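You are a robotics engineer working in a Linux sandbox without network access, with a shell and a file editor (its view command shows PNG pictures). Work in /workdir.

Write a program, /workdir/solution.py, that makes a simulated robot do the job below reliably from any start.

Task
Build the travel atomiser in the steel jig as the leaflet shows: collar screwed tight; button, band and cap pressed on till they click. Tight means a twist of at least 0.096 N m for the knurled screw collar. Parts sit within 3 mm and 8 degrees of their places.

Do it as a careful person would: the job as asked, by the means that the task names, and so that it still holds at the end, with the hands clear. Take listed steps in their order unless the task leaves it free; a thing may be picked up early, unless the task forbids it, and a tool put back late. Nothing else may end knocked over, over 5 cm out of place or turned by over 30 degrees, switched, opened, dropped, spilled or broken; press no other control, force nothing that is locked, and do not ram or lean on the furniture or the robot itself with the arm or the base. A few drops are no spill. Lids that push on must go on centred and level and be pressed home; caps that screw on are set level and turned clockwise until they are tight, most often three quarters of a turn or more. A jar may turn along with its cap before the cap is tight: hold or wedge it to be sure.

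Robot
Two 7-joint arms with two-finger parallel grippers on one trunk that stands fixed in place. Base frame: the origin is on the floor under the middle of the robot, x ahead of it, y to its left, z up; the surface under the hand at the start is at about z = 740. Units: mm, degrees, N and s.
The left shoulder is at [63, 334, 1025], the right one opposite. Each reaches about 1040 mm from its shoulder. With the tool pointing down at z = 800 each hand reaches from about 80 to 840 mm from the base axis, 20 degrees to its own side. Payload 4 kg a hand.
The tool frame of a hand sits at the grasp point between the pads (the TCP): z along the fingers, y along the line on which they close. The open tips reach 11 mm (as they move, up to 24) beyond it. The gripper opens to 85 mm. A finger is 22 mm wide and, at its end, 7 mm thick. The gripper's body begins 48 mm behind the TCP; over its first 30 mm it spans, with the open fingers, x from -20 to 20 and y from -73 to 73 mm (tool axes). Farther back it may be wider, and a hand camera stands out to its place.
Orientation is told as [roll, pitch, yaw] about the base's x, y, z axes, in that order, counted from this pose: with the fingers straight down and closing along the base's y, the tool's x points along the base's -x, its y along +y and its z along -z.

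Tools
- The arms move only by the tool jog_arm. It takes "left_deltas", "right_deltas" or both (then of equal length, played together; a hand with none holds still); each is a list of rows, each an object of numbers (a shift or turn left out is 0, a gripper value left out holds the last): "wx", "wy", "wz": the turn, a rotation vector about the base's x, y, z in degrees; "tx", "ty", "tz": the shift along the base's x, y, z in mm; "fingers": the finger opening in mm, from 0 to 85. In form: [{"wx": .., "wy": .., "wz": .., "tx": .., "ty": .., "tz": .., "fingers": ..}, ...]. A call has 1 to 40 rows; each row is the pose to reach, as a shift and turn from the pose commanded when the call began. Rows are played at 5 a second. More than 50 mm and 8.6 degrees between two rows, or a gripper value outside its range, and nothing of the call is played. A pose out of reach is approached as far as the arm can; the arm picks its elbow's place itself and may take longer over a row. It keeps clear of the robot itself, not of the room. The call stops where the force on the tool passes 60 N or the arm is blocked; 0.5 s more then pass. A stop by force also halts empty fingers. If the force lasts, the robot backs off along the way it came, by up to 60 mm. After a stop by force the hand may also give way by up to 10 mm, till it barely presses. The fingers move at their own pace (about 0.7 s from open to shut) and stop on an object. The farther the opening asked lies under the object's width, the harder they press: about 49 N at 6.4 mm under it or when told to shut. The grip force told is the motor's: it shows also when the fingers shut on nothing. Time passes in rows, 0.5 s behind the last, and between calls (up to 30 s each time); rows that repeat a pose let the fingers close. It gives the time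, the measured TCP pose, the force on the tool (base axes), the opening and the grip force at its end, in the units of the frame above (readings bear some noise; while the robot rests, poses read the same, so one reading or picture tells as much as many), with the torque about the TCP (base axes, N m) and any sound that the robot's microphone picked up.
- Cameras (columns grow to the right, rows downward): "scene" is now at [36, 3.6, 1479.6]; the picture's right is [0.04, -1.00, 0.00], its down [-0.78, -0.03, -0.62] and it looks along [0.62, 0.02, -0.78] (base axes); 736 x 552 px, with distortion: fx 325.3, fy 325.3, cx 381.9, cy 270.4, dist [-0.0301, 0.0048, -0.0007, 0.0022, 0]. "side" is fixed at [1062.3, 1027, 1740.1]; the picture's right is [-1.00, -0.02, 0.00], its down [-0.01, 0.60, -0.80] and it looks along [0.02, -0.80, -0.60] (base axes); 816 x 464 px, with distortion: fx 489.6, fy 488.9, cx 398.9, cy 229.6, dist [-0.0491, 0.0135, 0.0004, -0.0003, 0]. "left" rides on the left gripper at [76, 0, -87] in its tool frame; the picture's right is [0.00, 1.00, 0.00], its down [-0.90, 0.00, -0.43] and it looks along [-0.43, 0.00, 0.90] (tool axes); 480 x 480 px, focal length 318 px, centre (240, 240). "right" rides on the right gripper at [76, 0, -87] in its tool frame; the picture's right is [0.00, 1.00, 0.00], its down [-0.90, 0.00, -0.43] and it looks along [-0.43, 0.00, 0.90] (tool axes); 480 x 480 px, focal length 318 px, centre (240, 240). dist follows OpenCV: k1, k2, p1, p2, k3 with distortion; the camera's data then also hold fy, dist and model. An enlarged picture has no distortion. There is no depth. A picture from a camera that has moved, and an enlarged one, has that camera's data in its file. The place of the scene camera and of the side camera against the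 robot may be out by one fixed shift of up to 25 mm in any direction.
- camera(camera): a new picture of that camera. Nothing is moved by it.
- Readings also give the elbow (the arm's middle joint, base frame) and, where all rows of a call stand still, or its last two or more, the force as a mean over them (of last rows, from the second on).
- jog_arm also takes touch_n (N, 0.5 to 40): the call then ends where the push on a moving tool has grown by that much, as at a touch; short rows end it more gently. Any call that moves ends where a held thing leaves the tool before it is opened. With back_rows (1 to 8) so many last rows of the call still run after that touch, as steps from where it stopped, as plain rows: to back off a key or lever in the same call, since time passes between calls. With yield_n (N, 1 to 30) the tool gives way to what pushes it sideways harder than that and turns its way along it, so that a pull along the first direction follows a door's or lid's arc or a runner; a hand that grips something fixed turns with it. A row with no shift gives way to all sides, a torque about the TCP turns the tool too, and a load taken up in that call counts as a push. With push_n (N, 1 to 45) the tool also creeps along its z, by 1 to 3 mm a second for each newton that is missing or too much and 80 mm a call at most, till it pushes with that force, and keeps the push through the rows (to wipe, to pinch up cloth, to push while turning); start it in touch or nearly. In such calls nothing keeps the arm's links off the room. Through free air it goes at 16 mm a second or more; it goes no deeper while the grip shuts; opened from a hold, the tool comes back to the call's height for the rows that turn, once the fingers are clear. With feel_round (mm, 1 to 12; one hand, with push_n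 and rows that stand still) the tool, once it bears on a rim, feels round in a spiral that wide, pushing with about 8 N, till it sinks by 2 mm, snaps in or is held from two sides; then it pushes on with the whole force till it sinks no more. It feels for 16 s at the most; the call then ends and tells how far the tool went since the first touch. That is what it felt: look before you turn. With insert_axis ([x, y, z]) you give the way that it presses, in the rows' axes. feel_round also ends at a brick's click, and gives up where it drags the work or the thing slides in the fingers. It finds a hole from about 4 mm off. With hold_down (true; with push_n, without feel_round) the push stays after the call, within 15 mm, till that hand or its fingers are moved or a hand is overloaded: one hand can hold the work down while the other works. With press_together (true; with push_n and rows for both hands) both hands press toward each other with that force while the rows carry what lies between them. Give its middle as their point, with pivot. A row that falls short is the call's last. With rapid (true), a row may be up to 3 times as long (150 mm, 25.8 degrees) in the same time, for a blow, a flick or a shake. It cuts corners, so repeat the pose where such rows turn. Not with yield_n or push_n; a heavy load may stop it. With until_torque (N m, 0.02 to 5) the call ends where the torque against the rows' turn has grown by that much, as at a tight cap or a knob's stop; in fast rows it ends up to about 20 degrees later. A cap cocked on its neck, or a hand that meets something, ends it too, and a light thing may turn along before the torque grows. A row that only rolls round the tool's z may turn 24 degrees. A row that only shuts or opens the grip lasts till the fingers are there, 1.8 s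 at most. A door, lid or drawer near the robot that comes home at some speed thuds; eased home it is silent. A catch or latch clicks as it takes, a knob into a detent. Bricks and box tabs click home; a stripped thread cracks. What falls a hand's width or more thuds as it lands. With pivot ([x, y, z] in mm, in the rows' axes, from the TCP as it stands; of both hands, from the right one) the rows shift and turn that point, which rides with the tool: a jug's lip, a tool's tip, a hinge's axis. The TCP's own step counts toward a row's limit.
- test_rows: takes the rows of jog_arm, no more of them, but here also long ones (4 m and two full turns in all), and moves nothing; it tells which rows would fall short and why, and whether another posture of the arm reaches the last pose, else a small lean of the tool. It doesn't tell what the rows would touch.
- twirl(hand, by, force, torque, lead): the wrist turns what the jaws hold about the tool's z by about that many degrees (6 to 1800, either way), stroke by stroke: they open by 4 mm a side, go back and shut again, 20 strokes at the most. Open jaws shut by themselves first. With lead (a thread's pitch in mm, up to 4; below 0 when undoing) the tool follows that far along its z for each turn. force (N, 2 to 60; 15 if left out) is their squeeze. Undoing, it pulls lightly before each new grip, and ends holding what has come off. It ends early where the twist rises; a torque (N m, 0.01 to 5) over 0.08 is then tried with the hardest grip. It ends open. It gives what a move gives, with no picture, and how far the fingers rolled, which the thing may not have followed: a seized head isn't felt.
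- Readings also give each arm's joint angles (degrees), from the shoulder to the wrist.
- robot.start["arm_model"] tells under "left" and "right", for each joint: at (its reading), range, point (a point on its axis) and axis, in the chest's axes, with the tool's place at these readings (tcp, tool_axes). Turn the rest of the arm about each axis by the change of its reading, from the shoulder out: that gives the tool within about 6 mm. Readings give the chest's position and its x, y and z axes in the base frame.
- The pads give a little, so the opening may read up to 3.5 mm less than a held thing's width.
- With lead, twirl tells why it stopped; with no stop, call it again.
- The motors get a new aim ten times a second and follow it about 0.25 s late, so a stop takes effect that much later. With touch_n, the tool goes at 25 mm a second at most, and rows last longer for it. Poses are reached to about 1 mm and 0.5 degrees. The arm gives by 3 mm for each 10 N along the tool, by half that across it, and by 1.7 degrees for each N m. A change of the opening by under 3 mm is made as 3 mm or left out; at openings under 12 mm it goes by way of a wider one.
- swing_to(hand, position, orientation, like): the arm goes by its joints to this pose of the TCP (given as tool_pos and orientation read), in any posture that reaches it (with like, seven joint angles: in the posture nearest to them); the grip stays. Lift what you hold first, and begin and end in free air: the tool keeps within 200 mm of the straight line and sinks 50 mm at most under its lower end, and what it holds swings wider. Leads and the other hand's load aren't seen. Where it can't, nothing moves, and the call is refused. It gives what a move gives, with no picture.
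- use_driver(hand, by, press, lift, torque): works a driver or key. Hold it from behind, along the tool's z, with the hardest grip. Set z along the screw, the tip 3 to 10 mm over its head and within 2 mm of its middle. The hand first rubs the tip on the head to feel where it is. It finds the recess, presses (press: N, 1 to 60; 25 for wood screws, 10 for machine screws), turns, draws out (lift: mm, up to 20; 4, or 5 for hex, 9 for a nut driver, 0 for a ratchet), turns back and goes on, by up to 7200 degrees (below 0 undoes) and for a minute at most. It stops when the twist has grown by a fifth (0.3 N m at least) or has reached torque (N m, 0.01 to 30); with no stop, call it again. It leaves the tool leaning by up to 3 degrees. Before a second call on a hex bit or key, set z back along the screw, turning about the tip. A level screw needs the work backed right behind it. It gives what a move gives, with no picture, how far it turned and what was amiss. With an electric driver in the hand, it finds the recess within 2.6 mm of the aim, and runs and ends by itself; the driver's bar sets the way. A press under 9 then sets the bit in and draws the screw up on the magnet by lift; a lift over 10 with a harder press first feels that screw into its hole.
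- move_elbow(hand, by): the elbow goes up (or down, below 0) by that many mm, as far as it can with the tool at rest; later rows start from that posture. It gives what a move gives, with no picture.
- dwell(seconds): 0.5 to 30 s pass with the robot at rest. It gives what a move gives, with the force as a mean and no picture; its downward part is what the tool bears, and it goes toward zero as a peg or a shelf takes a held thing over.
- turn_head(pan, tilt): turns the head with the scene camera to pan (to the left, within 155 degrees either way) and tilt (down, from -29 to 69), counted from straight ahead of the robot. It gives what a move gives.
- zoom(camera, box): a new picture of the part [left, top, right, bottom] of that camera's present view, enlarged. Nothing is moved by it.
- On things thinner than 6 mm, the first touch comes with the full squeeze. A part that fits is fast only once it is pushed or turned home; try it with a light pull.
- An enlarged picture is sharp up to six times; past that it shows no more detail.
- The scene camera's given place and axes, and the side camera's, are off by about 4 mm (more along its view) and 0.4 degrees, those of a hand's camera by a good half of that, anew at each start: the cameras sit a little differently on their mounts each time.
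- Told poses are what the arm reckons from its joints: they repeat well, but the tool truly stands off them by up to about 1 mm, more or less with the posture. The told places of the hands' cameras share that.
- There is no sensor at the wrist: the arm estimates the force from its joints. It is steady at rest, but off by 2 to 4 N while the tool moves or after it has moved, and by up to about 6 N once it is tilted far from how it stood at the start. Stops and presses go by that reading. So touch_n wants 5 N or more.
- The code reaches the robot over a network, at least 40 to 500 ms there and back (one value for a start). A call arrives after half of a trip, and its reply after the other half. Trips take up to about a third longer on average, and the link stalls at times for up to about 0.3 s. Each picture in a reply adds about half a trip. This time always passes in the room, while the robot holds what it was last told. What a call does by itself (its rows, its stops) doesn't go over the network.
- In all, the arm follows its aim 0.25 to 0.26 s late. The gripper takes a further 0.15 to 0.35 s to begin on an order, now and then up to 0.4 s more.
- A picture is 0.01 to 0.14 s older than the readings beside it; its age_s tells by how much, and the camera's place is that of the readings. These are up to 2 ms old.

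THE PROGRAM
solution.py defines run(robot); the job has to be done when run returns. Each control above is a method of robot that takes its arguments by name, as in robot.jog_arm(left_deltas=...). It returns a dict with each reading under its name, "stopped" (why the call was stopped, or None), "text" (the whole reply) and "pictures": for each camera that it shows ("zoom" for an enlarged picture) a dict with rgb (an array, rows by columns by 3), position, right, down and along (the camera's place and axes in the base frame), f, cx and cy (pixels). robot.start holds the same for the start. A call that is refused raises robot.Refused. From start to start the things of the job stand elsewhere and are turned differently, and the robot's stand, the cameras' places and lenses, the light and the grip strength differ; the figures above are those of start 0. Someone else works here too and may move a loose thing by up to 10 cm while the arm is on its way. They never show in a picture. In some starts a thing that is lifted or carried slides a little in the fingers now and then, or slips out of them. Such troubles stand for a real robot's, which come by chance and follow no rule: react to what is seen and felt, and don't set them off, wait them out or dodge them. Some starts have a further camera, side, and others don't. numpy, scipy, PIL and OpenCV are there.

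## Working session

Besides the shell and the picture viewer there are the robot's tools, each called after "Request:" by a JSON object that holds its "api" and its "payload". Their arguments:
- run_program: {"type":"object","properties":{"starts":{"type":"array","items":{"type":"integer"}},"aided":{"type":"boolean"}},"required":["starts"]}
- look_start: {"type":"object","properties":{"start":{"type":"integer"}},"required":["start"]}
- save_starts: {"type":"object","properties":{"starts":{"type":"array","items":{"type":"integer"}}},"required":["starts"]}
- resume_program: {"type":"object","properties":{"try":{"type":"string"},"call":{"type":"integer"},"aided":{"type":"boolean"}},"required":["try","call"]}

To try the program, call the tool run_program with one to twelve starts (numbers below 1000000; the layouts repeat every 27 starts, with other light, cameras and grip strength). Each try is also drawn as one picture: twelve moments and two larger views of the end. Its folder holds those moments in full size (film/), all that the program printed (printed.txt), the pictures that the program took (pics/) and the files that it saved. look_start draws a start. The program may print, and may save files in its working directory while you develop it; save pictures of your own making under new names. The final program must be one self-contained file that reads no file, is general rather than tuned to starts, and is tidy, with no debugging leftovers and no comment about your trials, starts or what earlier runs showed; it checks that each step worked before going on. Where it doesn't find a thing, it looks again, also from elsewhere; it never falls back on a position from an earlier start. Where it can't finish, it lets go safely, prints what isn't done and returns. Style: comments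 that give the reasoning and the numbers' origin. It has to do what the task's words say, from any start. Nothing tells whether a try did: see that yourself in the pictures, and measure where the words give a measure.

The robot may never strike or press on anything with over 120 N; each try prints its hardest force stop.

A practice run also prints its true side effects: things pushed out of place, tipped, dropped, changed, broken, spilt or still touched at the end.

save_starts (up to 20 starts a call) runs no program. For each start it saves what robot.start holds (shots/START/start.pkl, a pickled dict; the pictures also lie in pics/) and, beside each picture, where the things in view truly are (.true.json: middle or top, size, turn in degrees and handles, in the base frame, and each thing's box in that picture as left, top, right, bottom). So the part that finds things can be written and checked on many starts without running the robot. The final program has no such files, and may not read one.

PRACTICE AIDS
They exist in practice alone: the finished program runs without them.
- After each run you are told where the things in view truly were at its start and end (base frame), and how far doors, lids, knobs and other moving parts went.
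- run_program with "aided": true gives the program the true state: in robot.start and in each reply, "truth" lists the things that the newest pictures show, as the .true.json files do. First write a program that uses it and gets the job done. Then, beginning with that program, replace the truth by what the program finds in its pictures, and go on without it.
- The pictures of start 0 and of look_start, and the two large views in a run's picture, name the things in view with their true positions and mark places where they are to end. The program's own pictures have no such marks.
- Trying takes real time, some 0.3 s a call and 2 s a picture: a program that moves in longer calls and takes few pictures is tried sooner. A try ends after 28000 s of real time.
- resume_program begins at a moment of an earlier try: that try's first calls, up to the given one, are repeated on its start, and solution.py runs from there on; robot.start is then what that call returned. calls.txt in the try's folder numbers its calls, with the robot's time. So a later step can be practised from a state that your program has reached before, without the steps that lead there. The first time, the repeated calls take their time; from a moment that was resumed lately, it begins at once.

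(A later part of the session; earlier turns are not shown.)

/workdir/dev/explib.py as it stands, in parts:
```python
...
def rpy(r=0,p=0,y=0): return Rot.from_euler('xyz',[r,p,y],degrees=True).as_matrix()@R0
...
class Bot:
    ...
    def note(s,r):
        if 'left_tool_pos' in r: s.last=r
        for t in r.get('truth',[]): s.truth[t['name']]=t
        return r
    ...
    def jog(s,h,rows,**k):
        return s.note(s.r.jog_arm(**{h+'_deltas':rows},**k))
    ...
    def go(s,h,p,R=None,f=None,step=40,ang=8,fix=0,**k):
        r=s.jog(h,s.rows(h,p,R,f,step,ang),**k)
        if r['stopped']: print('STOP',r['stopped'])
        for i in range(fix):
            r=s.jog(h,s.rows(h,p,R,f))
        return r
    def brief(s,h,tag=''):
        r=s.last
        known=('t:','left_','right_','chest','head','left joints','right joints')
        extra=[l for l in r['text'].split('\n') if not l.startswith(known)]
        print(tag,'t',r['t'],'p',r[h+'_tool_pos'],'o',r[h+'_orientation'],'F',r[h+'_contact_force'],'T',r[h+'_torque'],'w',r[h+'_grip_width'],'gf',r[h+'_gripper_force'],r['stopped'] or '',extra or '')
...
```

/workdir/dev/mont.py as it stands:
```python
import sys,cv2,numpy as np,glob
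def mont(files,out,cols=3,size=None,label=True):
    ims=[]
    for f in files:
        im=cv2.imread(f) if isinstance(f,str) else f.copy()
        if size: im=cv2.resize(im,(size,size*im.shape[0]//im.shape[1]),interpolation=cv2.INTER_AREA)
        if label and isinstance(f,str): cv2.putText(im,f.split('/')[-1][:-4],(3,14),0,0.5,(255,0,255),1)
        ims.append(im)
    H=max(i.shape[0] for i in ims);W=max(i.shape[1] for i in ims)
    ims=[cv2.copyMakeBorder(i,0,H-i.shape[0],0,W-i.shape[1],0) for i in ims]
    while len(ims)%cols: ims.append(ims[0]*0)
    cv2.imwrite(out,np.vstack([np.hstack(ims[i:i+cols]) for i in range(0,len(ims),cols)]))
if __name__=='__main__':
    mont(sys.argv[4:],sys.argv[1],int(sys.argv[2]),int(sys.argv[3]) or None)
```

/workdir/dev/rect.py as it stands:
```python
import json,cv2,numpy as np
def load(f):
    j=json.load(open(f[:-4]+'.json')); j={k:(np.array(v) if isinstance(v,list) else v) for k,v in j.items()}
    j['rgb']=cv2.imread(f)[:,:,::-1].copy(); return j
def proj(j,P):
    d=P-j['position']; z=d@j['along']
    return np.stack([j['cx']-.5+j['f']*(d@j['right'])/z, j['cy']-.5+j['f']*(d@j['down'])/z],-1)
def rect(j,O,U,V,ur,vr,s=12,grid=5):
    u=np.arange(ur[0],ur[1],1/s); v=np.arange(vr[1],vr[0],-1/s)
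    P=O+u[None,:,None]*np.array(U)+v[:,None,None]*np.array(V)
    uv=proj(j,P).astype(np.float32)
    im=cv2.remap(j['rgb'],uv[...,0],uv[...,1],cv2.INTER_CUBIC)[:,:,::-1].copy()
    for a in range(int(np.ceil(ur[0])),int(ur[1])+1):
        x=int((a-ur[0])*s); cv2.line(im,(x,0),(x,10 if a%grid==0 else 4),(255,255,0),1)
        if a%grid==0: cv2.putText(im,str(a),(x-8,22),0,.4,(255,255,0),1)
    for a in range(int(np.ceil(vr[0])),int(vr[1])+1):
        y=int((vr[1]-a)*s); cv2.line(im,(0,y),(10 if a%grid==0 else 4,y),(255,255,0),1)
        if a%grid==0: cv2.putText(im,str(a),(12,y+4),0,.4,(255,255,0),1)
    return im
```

View /workdir/tmp/a.png

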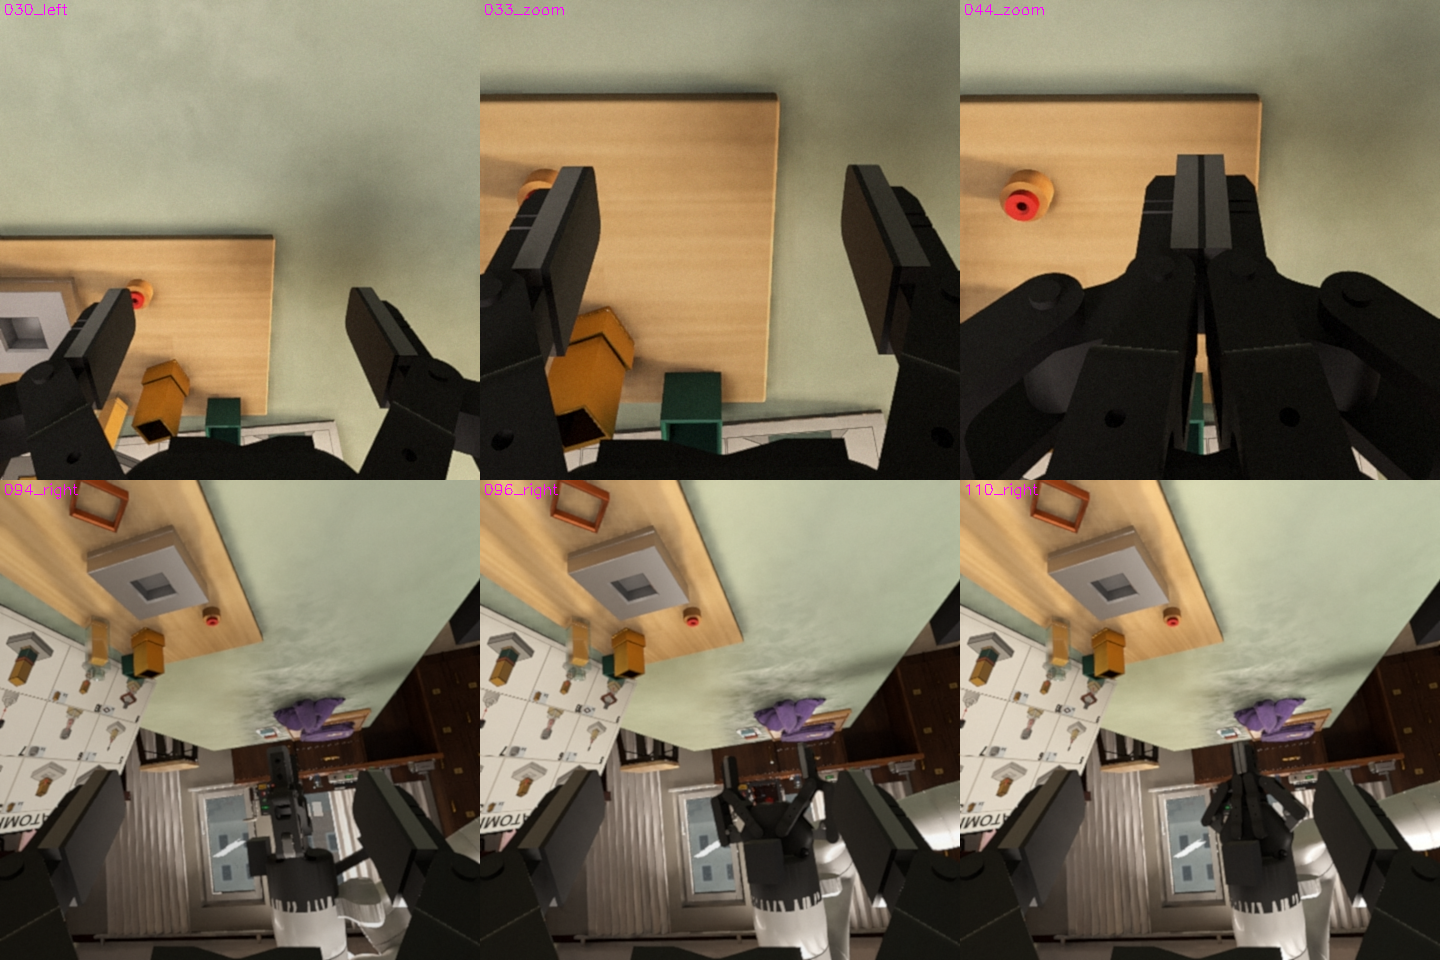

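```bash
cd /workdir; cat > dev/g0.py <<'EOF'
# first geometry core, for measuring dimensions
import json,cv2,numpy as np
from scipy.spatial.transform import Rotation as Rot
from scipy.optimize import least_squares
from rect import load
def rv(w): return Rot.from_rotvec(w).as_matrix()
def Rz(a): return Rot.from_euler('z',a,degrees=True).as_matrix()
def pose(R=np.eye(3),p=(0,0,0)):
    T=np.eye(4);T[:3,:3]=R;T[:3,3]=p;return T
def ap(T,P): return P@T[:3,:3].T+T[:3,3]
inv=np.linalg.inv
class View:
    def __init__(s,j):
        R=np.stack([j['right'],j['down'],j['along']],1); U,_,V=np.linalg.svd(R)
        s.T0=pose(U@V,j['position']); s.T=s.T0; s.f=j['f']; s.c=np.array([j['cx'],j['cy']])-.5; s.rgb=j['rgb']
        s.img=cv2.GaussianBlur(s.rgb.astype(np.float32),(0,0),0.7)
    def proj(s,P,T=None):
        q=ap(inv(s.T if T is None else T),P); return s.c+s.f*q[...,:2]/q[...,2:]
def inside(pieces,P):
    out=np.zeros(P.shape[:-1],bool)
    for kind,prof,*opt in pieces:
        if opt and opt[0]=='glass': continue
        r=np.abs(P[...,:2]).max(-1) if kind=='sq' else np.hypot(P[...,0],P[...,1])
        im=np.zeros((1100,600),np.uint8); pr=np.array(prof,float); pr[pr[:,0]==0,0]=-1
        cv2.fillPoly(im,[np.round((pr+[0,5])*10).astype(np.int32)],1); im=cv2.erode(im,np.ones((3,3)))
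        i=np.clip(np.round((P[...,2]+5)*10).astype(int),0,1099); j=np.clip(np.round(r*10).astype(int),0,599)
        out|=im[i,j]>0
    return out
def edges(pieces,cam,n=14):
    P=[];D=[];L=[]
    t=(np.arange(n)+.5)/n
    for pi,(kind,prof,*opt) in enumerate(pieces):
        prof=np.array(prof,float)
        for i,(r,z) in enumerate(prof):
            r2,z2=prof[(i+1)%len(prof)]
            if kind=='sq':
                for k in range(4):
                    R=Rz(90*k)
                    if r>0:
                        P.append(np.c_[np.full(n,r),(2*t-1)*r*.9,np.full(n,z)]@R.T); D.append(np.tile(R[:,1],(n,1)));L+=[(pi,i,0)]*n
                    if r>0 and r2>0 and abs(z2-z)>2.6:
                        rr=r+(r2-r)*(.05+.9*t); P.append(np.c_[rr,rr,z+(z2-z)*(.05+.9*t)]@R.T); D.append(np.tile(R@[r2-r,r2-r,z2-z],(n,1)));L+=[(pi,i,1)]*n
            else:
                if r>0:
                    a=np.arange(3*n)*2*np.pi/(3*n); P.append(np.c_[r*np.cos(a),r*np.sin(a),a*0+z]); D.append(np.c_[-np.sin(a),np.cos(a),a*0]);L+=[(pi,i,0)]*(3*n)
                if r>0 and abs(r-r2)<1e-6 and z2>z:
                    d=np.hypot(*cam[:2]); 
                    for sg in (1,-1):
                        a=np.arctan2(cam[1],cam[0])+sg*np.arccos(min(r/d,1))
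                        P.append(np.c_[t*0+r*np.cos(a),t*0+r*np.sin(a),z+(z2-z)*(.05+.9*t)]); D.append(np.tile([0,0,1.],(n,1)));L+=[(pi,i,1)]*n
    P=np.vstack(P);D=np.vstack(D); return P,D/np.linalg.norm(D,axis=1)[:,None],np.array(L)
def visible(pieces,P,cam):
    d=cam-P; d/=np.linalg.norm(d,axis=1)[:,None]
    s=np.r_[.3,.6,np.arange(1,110,1.)]
    return ~inside(pieces,P[:,None]+s[None,:,None]*d[:,None]).any(1)
def match(v,uv,nrm,L,sig):
    s=np.arange(-L,L+.1,.5); tn=np.c_[-nrm[:,1],nrm[:,0]]; acc=0
    for o in (-3,-1.5,0,1.5,3):
        q=(uv[:,None]+s[None,:,None]*nrm[:,None]+o*tn[:,None]).astype(np.float32)
        acc=acc+cv2.remap(v.img,q[...,0],q[...,1],cv2.INTER_CUBIC,borderMode=cv2.BORDER_REPLICATE)/5
    g=np.linalg.norm(acc[:,2:]-acc[:,:-2],axis=2); s=s[1:-1]
    pk=(g[:,1:-1]>g[:,:-2])&(g[:,1:-1]>=g[:,2:])
    st=g[:,1:-1]**2/(g[:,1:-1]**2+4**2)
    sc=pk*st*np.exp(-.5*(s[1:-1]/sig)**2); k=sc.argmax(1); i=np.arange(len(uv))
    a,b,c=g[i,k],g[i,k+1],g[i,k+2]
    off=s[k+1]+.5*.5*(a-c)/np.minimum(a-2*b+c,-1e-6)
    ok=(uv>3).all(1)&(uv<v.rgb.shape[0]-4).all(1)&pk[i,k]
    return np.where(ok,off,0),st[i,k]*ok
def corr(v,pieces,T,Tc,sig,n=14):
    cam=ap(inv(T),Tc[:3,3]); P,D,Lb=edges(pieces,cam,n); vis=visible(pieces,P,cam)
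    uv=v.proj(ap(T,P[vis]),Tc); t=v.proj(ap(T,P[vis]+.1*D[vis]),Tc)-uv; t/=np.linalg.norm(t,axis=1)[:,None]+1e-9
    nrm=np.c_[t[:,1],-t[:,0]]; off,w=match(v,uv,nrm,max(3,3*sig),sig)
    return vis,uv+off[:,None]*nrm,nrm,w,off,Lb[vis]
def solve(x0,model,views,sigs=(8,5,3,2,1.2,1.2),prior=None,n=14):
    """model(x,i)->(pieces,T,Tcam)"""
    x=np.array(x0,float)
    for sig in sigs:
        C=[corr(v,*model(x,i),sig,n) for i,v in enumerate(views)]
        def res(x):
            out=[]
            for i,(v,(vis,q,nrm,w,off,_)) in enumerate(zip(views,C)):
                pc,T,Tc=model(x,i); P=edges(pc,ap(inv(T),Tc[:3,3]),n)[0]
                if len(P)!=len(vis): out.append(w*0); continue
                out.append(((v.proj(ap(T,P[vis]),Tc)-q)*nrm).sum(1)*np.sqrt(w))
            if prior: out.append(prior(x))
            return np.concatenate(out)
        r=least_squares(res,x,loss='cauchy',f_scale=sig*.5,max_nfev=6,diff_step=None,x_scale='jac'); x=r.x
    return x,C
def draw(v,pieces,T,Tc=None,sc=1,dense=False):
    Tc=v.T if Tc is None else Tc
    cam=ap(inv(T),Tc[:3,3]); P,D,_=edges(pieces,cam,14); vis=visible(pieces,P,cam)
    im=cv2.resize(v.rgb[:,:,::-1],None,fx=sc,fy=sc,interpolation=cv2.INTER_CUBIC)
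    for u in (v.proj(ap(T,P[vis]),Tc)+.5)*sc-.5: cv2.circle(im,tuple(np.round(u*8).astype(int)),7,(255,255,0),-1,cv2.LINE_AA,3)
    return im
EOF
cat > dev/fitjig.py <<'EOF'
from g0 import *
import glob
from mont import mont
np.set_printoptions(precision=3,suppress=True,linewidth=150)
F=sorted(glob.glob('../runs/006_start8/pics/*zoom.png'))
def jig(a=17.5,c=2.5,ch=2.5,fl=8): return [('sq',[(0,0),(45,0),(45,24),(a+c,24),(a,24-ch),(a,fl),(0,fl)])]
for hand,fs in (('left',F[:7]),('right',F[11:18])):
    V=[View(load(f)) for f in fs]; ims=[];Ts=[]
    for v in V:
        def m(x,i): return jig(),pose(rv(x[3:6]*.01),x[:3]+[615,10,752]),v.T
        x,C=solve(np.zeros(6),m,[v],sigs=(10,6,4,2,1.2))
        print(hand,x[:3],np.degrees(x[3:]*.01), 'rms',np.sqrt(np.average(C[0][4]**2,weights=C[0][3])).round(2)); ims.append(draw(v,*m(x,0))); Ts.append(m(x,0)[1])
    mont(ims[:6],f'../tmp/{hand}.png',3)
    # mount + jig + dims + small per view errors
    def m(x,i):
        e=x[16+6*i:22+6*i]
        return jig(*x[12:16]),pose(rv(x[3:6]*.01),x[:3]+[615,10,752]),V[i].T0@pose(rv((x[9:12]+e[3:])*.01),x[6:9]+e[:3])
    x0=np.zeros(16+6*len(V)); x0[12:16]=17.5,2.5,2.5,8
    for i in range(len(V)):
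        E=inv(V[i].T0)@pose(p=[615,10,752])@inv(Ts[i])@V[i].T0; x0[16+6*i:22+6*i]=np.r_[E[:3,3],Rot.from_matrix(E[:3,:3]).as_rotvec()*100]
    x,C=solve(x0,m,V,sigs=(2,1.5,1.2),prior=lambda x:np.r_[(x[16:].reshape(-1,6)*[.3,.3,.3,.6,.6,.6]).ravel(),x[6:12]*.03,x[3:6]*3])
    print('jig',x[:6],'mount',x[6:9],np.degrees(x[9:12]*.01),'dims',x[12:16]); print(x[16:].reshape(-1,6)*[1,1,1,.573,.573,.573])
EOF
cd dev; time python3 fitjig.py
```

```text
left [ 2.543  1.364 -5.555] [0.791 0.605 0.252] rms 1.06
left [ 3.739  1.426 -5.709] [-0.345  0.292 -0.074] rms 1.02
left [ 1.658 -1.352 -5.994] [-0.262  0.506  0.039] rms 1.05
left [ 1.696 -2.741 -5.742] [-0.481 -0.234  0.042] rms 1.05
left [ 2.697  3.012 -5.621] [1.409 0.011 0.1  ] rms 0.95
left [ 5.649 -0.047 -2.905] [-0.022 -0.207  0.047] rms 0.87
left [ 1.837 -5.405 -4.641] [-0.126  0.193 -0.062] rms 0.9
jig [-0.299  0.219 -1.924  0.021  0.016 -0.004] mount [  0.046  -1.426 -25.408] [ 0.023 -0.049  0.067] dims [17.864  2.011  2.099  8.281]
[[-0.78   0.079 20.257 -0.083 -0.03   0.023]
 [-0.423 -0.918 19.936 -0.077 -0.109  0.008]
 [-0.642 -0.333 20.551 -0.343  0.12   0.053]
 [ 0.632  0.215 20.452  0.061 -0.126 -0.017]
 [ 0.993  1.743 20.214  0.556 -0.239 -0.071]
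 [-0.187 -0.214 19.624  0.175  0.145 -0.003]
 [ 0.341  0.361 19.018 -0.021  0.165  0.007]]
right [-2.046  1.245  3.88 ] [ 0.864  0.462 -0.151] rms 1.04
right [-1.257  1.562  3.345] [ 0.112  0.265 -0.352] rms 1.09
right [0.259 1.028 1.665] [ 1.395 -1.73  -0.391] rms 1.09
right [-0.254  0.133  3.132] [-0.182 -0.327 -0.331] rms 1.16
right [-0.562  1.957  1.42 ] [-1.016 -1.869 -0.157] rms 1.19
right [-3.286  1.437  1.807] [ 0.154  0.08  -0.246] rms 1.0
right [-1.107 -1.092  1.719] [ 0.135  0.289 -0.041] rms 0.99
jig [-0.612  4.608  1.725  0.035 -0.011 -0.002] mount [ 3.409  1.503 -4.094] [ 0.037 -0.058 -0.288] dims [17.9    2.012  2.103  8.202]
[[ 0.512 -1.359  5.78  -0.078 -0.048 -0.089]
 [ 0.142 -1.843  5.252 -0.076 -0.009 -0.026]
 [-0.596  4.858  5.927  1.086  0.141  0.132]
 [-1.339  1.378  6.887  0.035  0.215  0.036]
 [-0.503 -1.666  4.525  0.142 -0.163 -0.031]
 [ 0.305 -0.31   5.981 -0.119 -0.015 -0.048]
 [-0.302  1.35   8.299 -0.069 -0.076  0.028]]
real	0m14.729s
user	0m16.538s
sys	0m0.148s
```

```bash
cd /workdir/dev; python3 -c "
import cv2,numpy as np
a=cv2.imread('../runs/006_start8/pics/004_zoom.png'); b=cv2.imread('../runs/006_start8/pics/026_zoom.png'); m=cv2.imread('../tmp/left.png')
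f=lambda x:cv2.resize(x,None,fx=4,fy=4,interpolation=cv2.INTER_NEAREST)
cv2.imwrite('../tmp/a.png',np.vstack([np.hstack([m[:480,:480],f(a[30:150,20:140]),f(a[150:270,140:260])]),np.hstack([m[480:,960:],b,f(b[100:220,200:320])])]))
"
```

```text
(no output)
```

View /workdir/tmp/a.png

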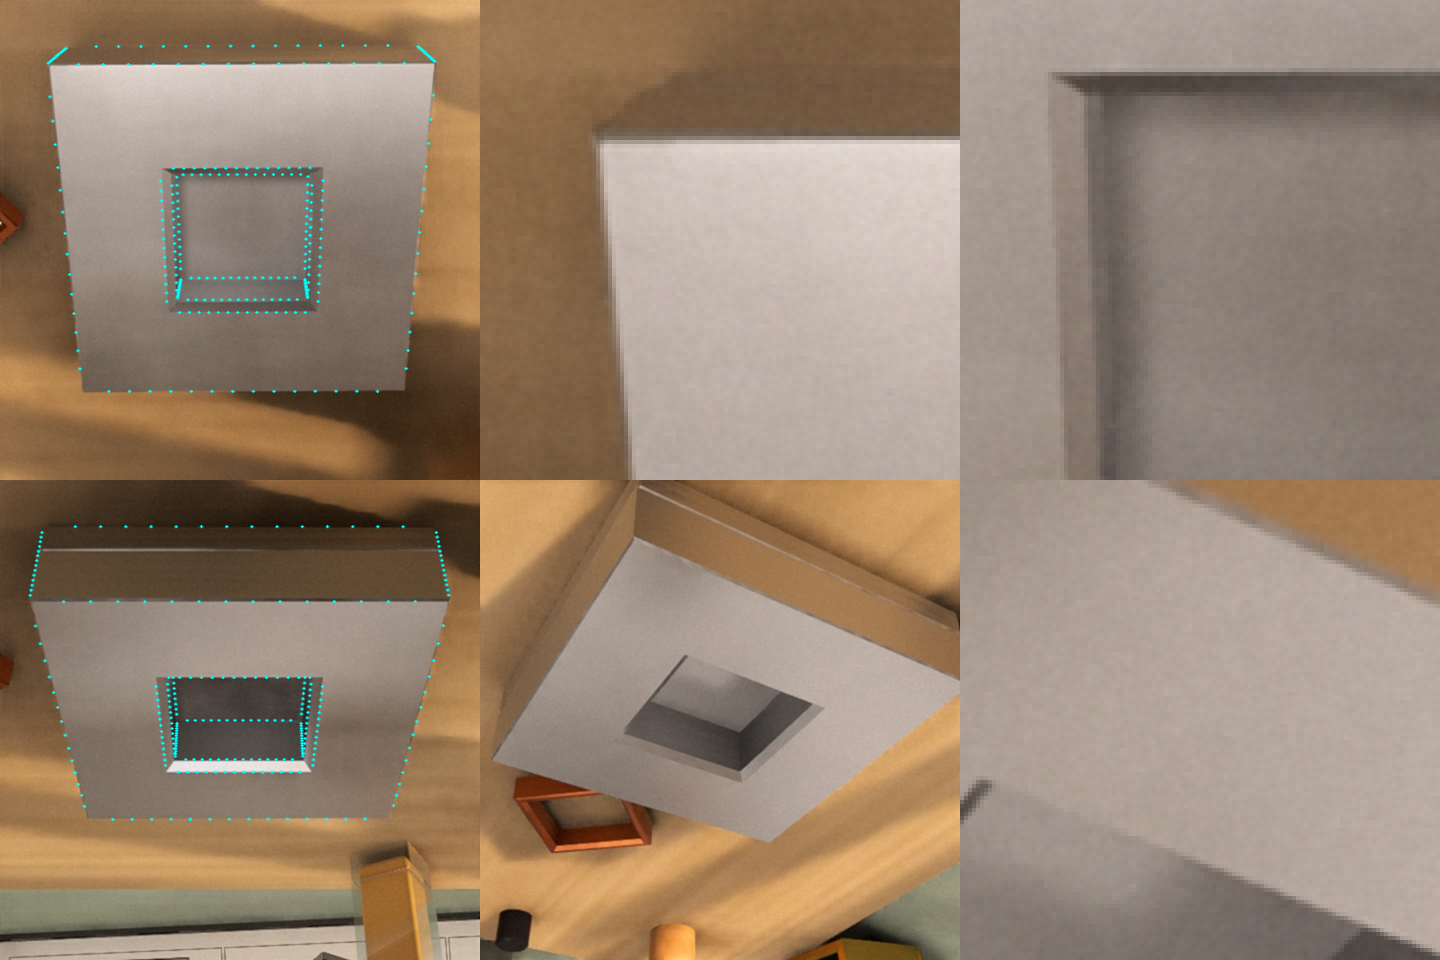

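```bash
cd /workdir/dev; cat >> g0.py <<'EOF'
def solve(x0,model,views,sigs=(8,5,3,2,1.2,1.2),prior=None,n=14,dep=None):
    x=np.array(x0,float)
    for sig in sigs:
        C=[corr(v,*model(x,i),sig,n) for i,v in enumerate(views)]
        def res(x,i):
            v=views[i];vis,q,nrm,w,off,_=C[i]
            pc,T,Tc=model(x,i); P=edges(pc,ap(inv(T),Tc[:3,3]),n)[0]
            if len(P)!=len(vis): return w*0
            return ((v.proj(ap(T,P[vis]),Tc)-q)*nrm).sum(1)
        rs=[];Js=[]
        for i in range(len(views)):
            r=res(x,i);J=np.zeros((len(r),len(x)))
            for k in (dep(i) if dep else range(len(x))):
                d=x.copy();d[k]+=1e-3;J[:,k]=(res(d,i)-r)/1e-3
            rs.append(r);Js.append(J)
        r=np.concatenate(rs);J=np.vstack(Js);w=np.concatenate([c[3] for c in C])
        H0=np.eye(len(x))*1e-3;g0=0
        if prior:
            p=prior(x);Jp=np.stack([(prior(x+np.eye(len(x))[k]*1e-3)-p)/1e-3 for k in range(len(x))],1);H0=H0+Jp.T@Jp;g0=Jp.T@p
        dx=np.zeros(len(x))
        for it in range(5):
            W=w/(1+((r+J@dx)/(.5*sig))**2)
            dx=-np.linalg.solve(H0+J.T@(J*W[:,None]),g0+J.T@(W*r))
        x=x+dx
    return x,C
EOF
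cat > fitjig.py <<'EOF'
from g0 import *
import glob,pickle
np.set_printoptions(precision=2,suppress=True,linewidth=150)
F=sorted(glob.glob('../runs/006_start8/pics/*zoom.png'))
F5=sorted(glob.glob('../runs/005_start8/pics/*zoom.png'))
def jig(a=17.7,c=2,ch=2,fl=8,b=.3): return [('sq',[(0,0),(45,0),(45,24-b),(45-b,24),(a+c,24),(a,24-ch),(a,fl),(0,fl)])]
M={}
for hand,fs in (('left',F[:7]+F5[:3]),('right',F[11:18])):
    V=[View(load(f)) for f in fs]; ims=[];Ts=[]
    for v in V:
        def m(x,i): return jig(),pose(rv(x[3:6]*.01),x[:3]+[615,10,752]),v.T
        x,C=solve(np.zeros(6),m,[v],sigs=(10,10,6,6,4,2,1.2,1),prior=lambda x:x[3:]*30)
        print(hand,x[:3],np.degrees(x[3:]*.01), 'med',np.median(abs(C[0][4][C[0][3]>.5])).round(2)); Ts.append(m(x,0)[1])
    def m(x,i):
        e=x[17+3*i:20+3*i]
        return jig(*x[12:17]),pose(rv(x[3:6]*.01),x[:3]+[615,10,752]+e),V[i].T0@pose(rv((x[9:12])*.01),x[6:9])
    x0=np.zeros(17+3*len(V)); x0[12:17]=17.7,2,2,8,.3
    for i in range(len(V)): x0[17+3*i:20+3*i]=Ts[i][:3,3]-[615,10,752]
    x,C=solve(x0,m,V,sigs=(2,1.5,1.2,1,1),prior=lambda x:np.r_[x[17:]*5,x[6:12]*.3,x[3:6]*30,x[2]*5],dep=lambda i:list(range(17))+[17+3*i,18+3*i,19+3*i])
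    print('jig',x[:6],'mount',x[6:9],np.degrees(x[9:12]*.01),'dims',x[12:17]); print(x[17:].reshape(-1,3).T,[np.median(abs(c[4][c[3]>.5])).round(2) for c in C])
    M[hand]=pose(rv((x[9:12])*.01),x[6:9])
pickle.dump(M,open('mount8.pkl','wb'))
EOF
time python3 fitjig.py
```

```text
left [ 2.63  1.24 -5.28] [ 0. -0.  0.] med 0.37
left [ 3.38  1.42 -4.63] [-0. -0.  0.] med 0.32
left [ 1.62 -1.23 -5.42] [-0. -0.  0.] med 0.31
left [ 1.3  -2.41 -4.7 ] [-0. -0. -0.] med 0.36
left [ 2.34  2.35 -4.62] [ 0. -0. -0.] med 0.53
left [ 5.28 -0.03 -2.54] [-0. -0. -0.] med 0.33
left [ 1.64 -4.94 -4.23] [-0.01 -0.   -0.  ] med 0.4
left [ 2.66  0.92 -5.3 ] [ 0. -0.  0.] med 0.35
left [ 5.61  1.48 -2.11] [-0.  0.  0.] med 0.43
left [ 1.67  0.77 -5.94] [ 0. -0.  0.] med 0.47
jig [-0.63  1.05 -0.02  0.02 -0.   -0.01] mount [ 0.55  0.   -7.54] [ 0.21 -0.08  0.07] dims [17.9   2.    2.15  8.13  0.04]
[[-0.12  0.44 -0.03  0.33  0.24  0.02 -0.59 -0.2   0.06 -0.14]
 [ 0.41  0.5   0.31 -0.47 -0.43 -0.81 -0.35  0.13  0.69  0.02]
 [-0.05  0.03 -0.08  0.5   0.17  0.24 -0.95 -0.05  0.15  0.01]] [np.float64(0.22), np.float64(0.26), np.float64(0.24), np.float64(0.24), np.float64(0.36), np.float64(0.29), np.float64(0.3), np.float64(0.21), np.float64(0.31), np.float64(0.18)]
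right [-2.1   1.1   4.35] [ 0.   -0.   -0.01] med 0.46
right [-1.73  1.48  4.66] [ 0.   -0.   -0.01] med 0.43
right [-1.13 -0.28  4.28] [ 0. -0. -0.] med 0.39
right [-0.71 -0.25  4.4 ] [ 0.   -0.   -0.01] med 0.5
right [-2.    3.09  3.97] [ 0.   -0.   -0.01] med 0.37
right [-4.12  1.26  2.38] [ 0. -0. -0.] med 0.43
right [-1.37 -1.62  2.23] [ 0.01 -0.   -0.01] med 0.54
jig [ 0.24  1.86 -0.08  0.01  0.   -0.  ] mount [0.72 0.39 3.49] [ 0.02 -0.04 -0.33] dims [17.9   2.01  2.1   8.28  0.04]
[[ 0.01  0.48 -0.06 -0.1  -0.16 -0.1  -0.07]
 [-0.2   0.06 -0.1   0.16  0.19 -0.1   0.01]
 [ 0.1   0.04 -0.    0.12 -0.14 -0.14 -0.07]] [np.float64(0.22), np.float64(0.22), np.float64(0.29), np.float64(0.19), np.float64(0.25), np.float64(0.28), np.float64(0.21)]
real	0m4.766s
user	0m5.867s
sys	0m0.072s
```

```bash
cd /workdir/dev; cat > fitparts.py <<'EOF'
from g0 import *
import glob,pickle,sys
from mont import mont
np.set_printoptions(precision=2,suppress=True,linewidth=150)
F=sorted(glob.glob('../runs/005_start8/pics/*zoom.png')); M=pickle.load(open('mount8.pkl','rb'))
Ry=lambda a:Rot.from_euler('y',a,degrees=True).as_matrix()
def case(a=17,h=19,b=14.5,H=62,i=12.3,c=1.5,cz=1.5): return [('sq',[(0,0),(a,0),(a,h),(b,h),(b,H),(i+c,H),(i,H-cz),(i,3),(0,3)])]
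def seal(a=7.5,h=5,i=2.5,c=1.7,cz=1.7,p=11.5,ph=13): return [('rd',[(i,0),(a,0),(a,h),(i+c,h),(i,h-cz)]),('rd',[(5,-ph),(p,-ph),(p,0),(5,0)])]
def vial(a=11.5,h=69,n=7.5,H=80,i=5.2,l=8.3,l0=6,l1=58): return [('sq',[(0,0),(a,0),(a,h),(0,h)],'glass'),('rd',[(i,h),(n,h),(n,H),(i,H)],'glass'),('sq',[(0,l0),(l,l0),(l,l1),(0,l1)])]
def sleeve(a=18,H=33,i=15,c=1.5,cz=1.5): return [('sq',[(i+c,0),(a,0),(a,H),(i+c,H),(i,H-cz),(i,cz)])]
def band(a=18.5,H=9,i=15,c=1.7,cz=1.7): return [('sq',[(i+c,0),(a,0),(a,H),(i+c,H),(i,H-cz),(i,cz)])]
def button(a=7,H=14,c=.8): return [('rd',[(0,0),(a,0),(a,H-c),(a-c,H),(0,H)])]
def collar(a=11,H=18,i=6.4,t=2): return [('rd',[(8,0),(a,0),(a,H),(i,H),(i,H-t),(8,H-t)])]
def pump(f=8,fh=2,b=6,bh=14,c=1,s=2.1,H=21,p=9.5,ph=62): return [('rd',[(0,0),(f,0),(f,fh),(b,fh),(b,bh-c),(b-c,bh),(s,bh),(s,H),(0,H)]),('rd',[(0,-ph),(p,-ph),(p,0),(0,0)])]
def cap(a=17,H=63,i=13.5,c=1.5,cz=1.5): return [('sq',[(i+c,0),(a,0),(a,H),(0,H),(0,H-3),(i,H-3),(i,cz)])]
D={'seal':(seal,3,'left',pose(p=[585,110,765])),'case':(case,6,'left',pose(Rz(113),[689,126,752])),'vial':(vial,9,'left',pose(Rz(31),[728,67,752])),
'sleeve':(sleeve,12,'left',pose(p=[742,183,752])),'band':(band,15,'right',pose(Rz(40),[614,-77,752])),'button':(button,18,'right',pose(p=[624,-178,752])),
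'collar':(collar,21,'right',pose(p=[633,-248,740])),'pump':(pump,24,'right',pose(p=[690,-160,814])),'cap':(cap,27,'right',pose(Rz(-12)@Ry(102),[786,-148,763])@pose(p=[0,0,-31.5]))}
ims=[]
for name in sys.argv[1:]:
    fn,k,hand,T0=D[name]; V=[View(load(f)) for f in F[k:k+3]]; d0=np.array(fn.__defaults__,float); nd=len(d0)
    T0=pose(p=[-.6,1,0] if hand=='left' else [.2,1.8,0])@T0
    def m(x,i): return fn(*x[15:]),pose(p=x[:3]+x[6+3*i:9+3*i])@T0@pose(rv(x[3:6]*.03)),V[i].T0@M[hand]
    x=np.r_[np.zeros(15),d0]
    tw=1 if name=='cap' else 100
    x,C=solve(x,m,V,sigs=(15,10,10,6,6),prior=lambda x:np.r_[x[6:15]*10,x[3:5]*tw,x[2]*20,(x[15:]-d0)*60])
    x,C=solve(x,m,V,sigs=(6,4,4,3,2,2,1.5,1.2,1),prior=lambda x:np.r_[x[6:15]*4,x[3:5]*tw,x[2]*5,(x[15:]-d0)*.5])
    print(name,x[:6],dict(zip(fn.__code__.co_varnames,x[15:].round(2).tolist())),x[6:15])
    ims+=[draw(V[i],*m(x,i)) for i in (0,1)]
mont(ims,'../tmp/a.png',4,400)
EOF
python3 fitparts.py seal case vial sleeve band button collar pump cap
```

```text
seal [  -0.54    0.34   -0.31    0.      0.   -293.47] {'a': 8.03, 'h': 4.96, 'i': 2.71, 'c': 1.56, 'cz': 1.48, 'p': 12.25, 'ph': 12.05} [-0.21  0.28 -0.04 -0.25 -0.02 -0.58  0.46 -0.26  0.14]
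case [ 0.05  0.08  0.07 -0.    0.   -0.04] {'a': 17.14, 'h': 19.78, 'b': 14.75, 'H': 61.61, 'i': 12.19, 'c': 1.22, 'cz': 1.35} [-0.14  0.03  0.01  0.19  0.2  -0.07 -0.06 -0.23  0.16]
vial [ 0.15 -0.18  0.1   0.   -0.01 -0.22] {'a': 11.64, 'h': 69.57, 'n': 8.08, 'H': 79.2, 'i': 5.6, 'l': 9.0, 'l0': 4.16, 'l1': 57.87} [-0.09 -0.34 -0.06  0.08  0.49  0.4   0.01 -0.15 -0.18]
sleeve [ 0.3  -0.15 -0.06  0.   -0.    0.18] {'a': 18.16, 'H': 32.5, 'i': 15.3, 'c': 1.27, 'cz': 0.95} [-0.08 -0.21  0.16 -0.    0.36 -0.4   0.08 -0.16  0.15]
band [-0.22 -0.11 -0.16  0.   -0.01  0.11] {'a': 18.48, 'H': 9.28, 'i': 15.27, 'c': 1.19, 'cz': 1.27} [ 0.1   0.08  0.07 -0.24  0.12 -0.25  0.15 -0.21 -0.06]
button [ -0.58  -0.27   0.1   -0.     0.   -19.3 ] {'a': 6.97, 'H': 13.94, 'c': 0.96} [ 0.43 -0.    0.08  0.07  0.33 -0.09 -0.49 -0.33  0.17]
collar [-0.78 -0.29  0.04 -0.    0.   22.05] {'a': 11.6, 'H': 18.01, 'i': 6.88, 't': 2.44} [ 0.09  0.09 -0.14  0.08  0.17 -0.05 -0.17 -0.26  0.25]
pump [-0.92 -0.49  0.01  0.01 -0.   33.83] {'f': 8.05, 'fh': 3.01, 'b': 6.02, 'bh': 15.05, 'c': 1.01, 's': 2.27, 'H': 20.41, 'p': 10.09, 'ph': 62.12} [-0.14 -0.09 -0.07  0.04  0.31 -0.04  0.1  -0.22  0.12]
cap [-0.95 -0.29  0.04  0.18  0.29  0.1 ] {'a': 17.21, 'H': 62.6, 'i': 12.42, 'c': 1.53, 'cz': 1.72} [ 0.22 -0.04  0.13  0.18  0.23 -0.24 -0.4  -0.19  0.18]
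```

View /workdir/tmp/a.png

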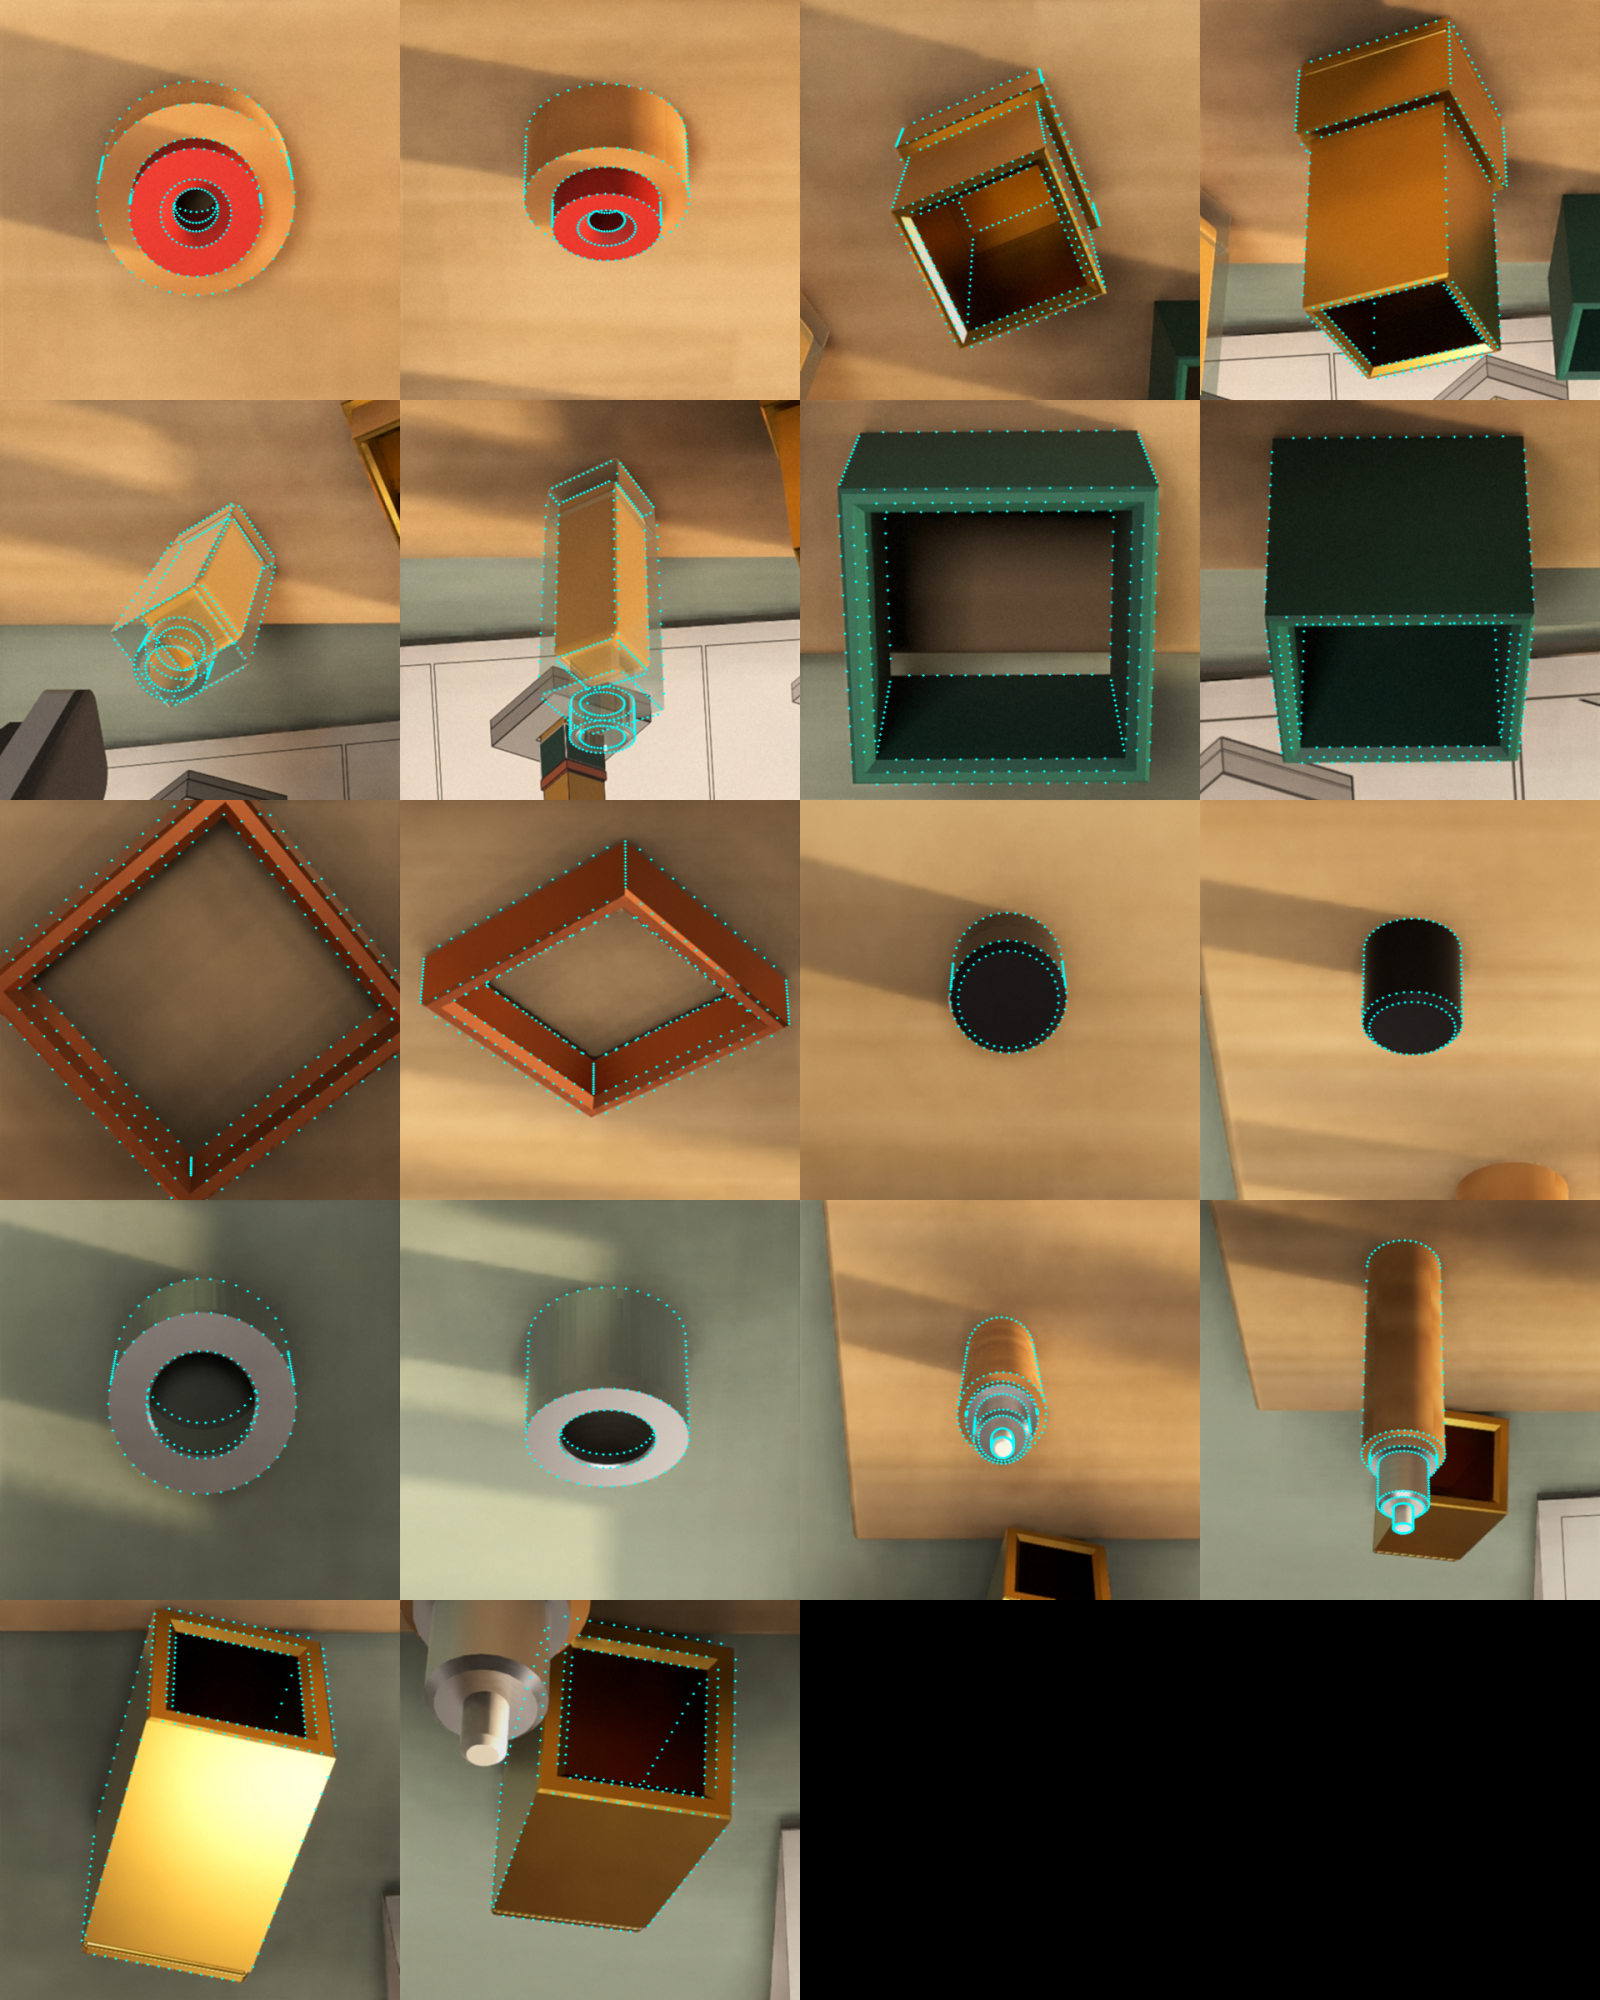

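```bash
cd /workdir
cat dev/explib.py > solution.py; cat >> solution.py <<'EOF'
def run(robot):
    b=Bot(robot); h='left'
    sc=robot.start['pictures']['scene']
    b.go('right',[400,-400,1100])
    P=np.array([520.,60,1000]); d=P-sc['position']; d/=np.linalg.norm(d)
    def zoom(Pc,half):
        q=Pc-sc['position']; z=q@sc['along']; u=sc['cx']+sc['f']*(q@sc['right'])/z; v=sc['cy']+sc['f']*(q@sc['down'])/z; w=sc['f']*half/z
        b.r.zoom(camera='scene',box=[float(u-w*4/3),float(v-w),float(u+w*4/3),float(v+w)])
    z=np.array([0,-1.,0]); z-=d*(z@d); z/=np.linalg.norm(z)
    for name,x in (('xview',-d),('yview',np.cross(d,z)*np.sign(np.cross(d,z)[2]))):
        R=np.stack([x,np.cross(z,x),z],1)
        b.go(h,P,R,f=85); b.go(h,P,R); b.brief(h,name); print(b.last['left_joint angles'],b.last['left_elbow'])
        zoom(P-z*110,130)
        for f in ((85,40,15) if name=='xview' else (40,)):
            b.go(h,P,R,f=f); b.go(h,P,R,f=f); b.brief(h,'f'); zoom(P-z*40,80)
    b.go(h,[600,100,950],rpy(),f=85)
    P=np.array([615.,10,872]); b.go(h,P)
    for i in range(12):
        if i<3: b.note(robot.dwell(seconds=0.5))
        elif i<9: b.jog(h,[dict(ty=.3)])
        else: b.jog(h,[dict(tx=-.3)])
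        b.brief(h,'s%d'%i)
        j=robot.zoom(camera=h,box=[150,150,330,330])['pictures']['zoom']; print('    cam',j['position'],j['along'],j['right'])
EOF
```

```text
(no output)
```

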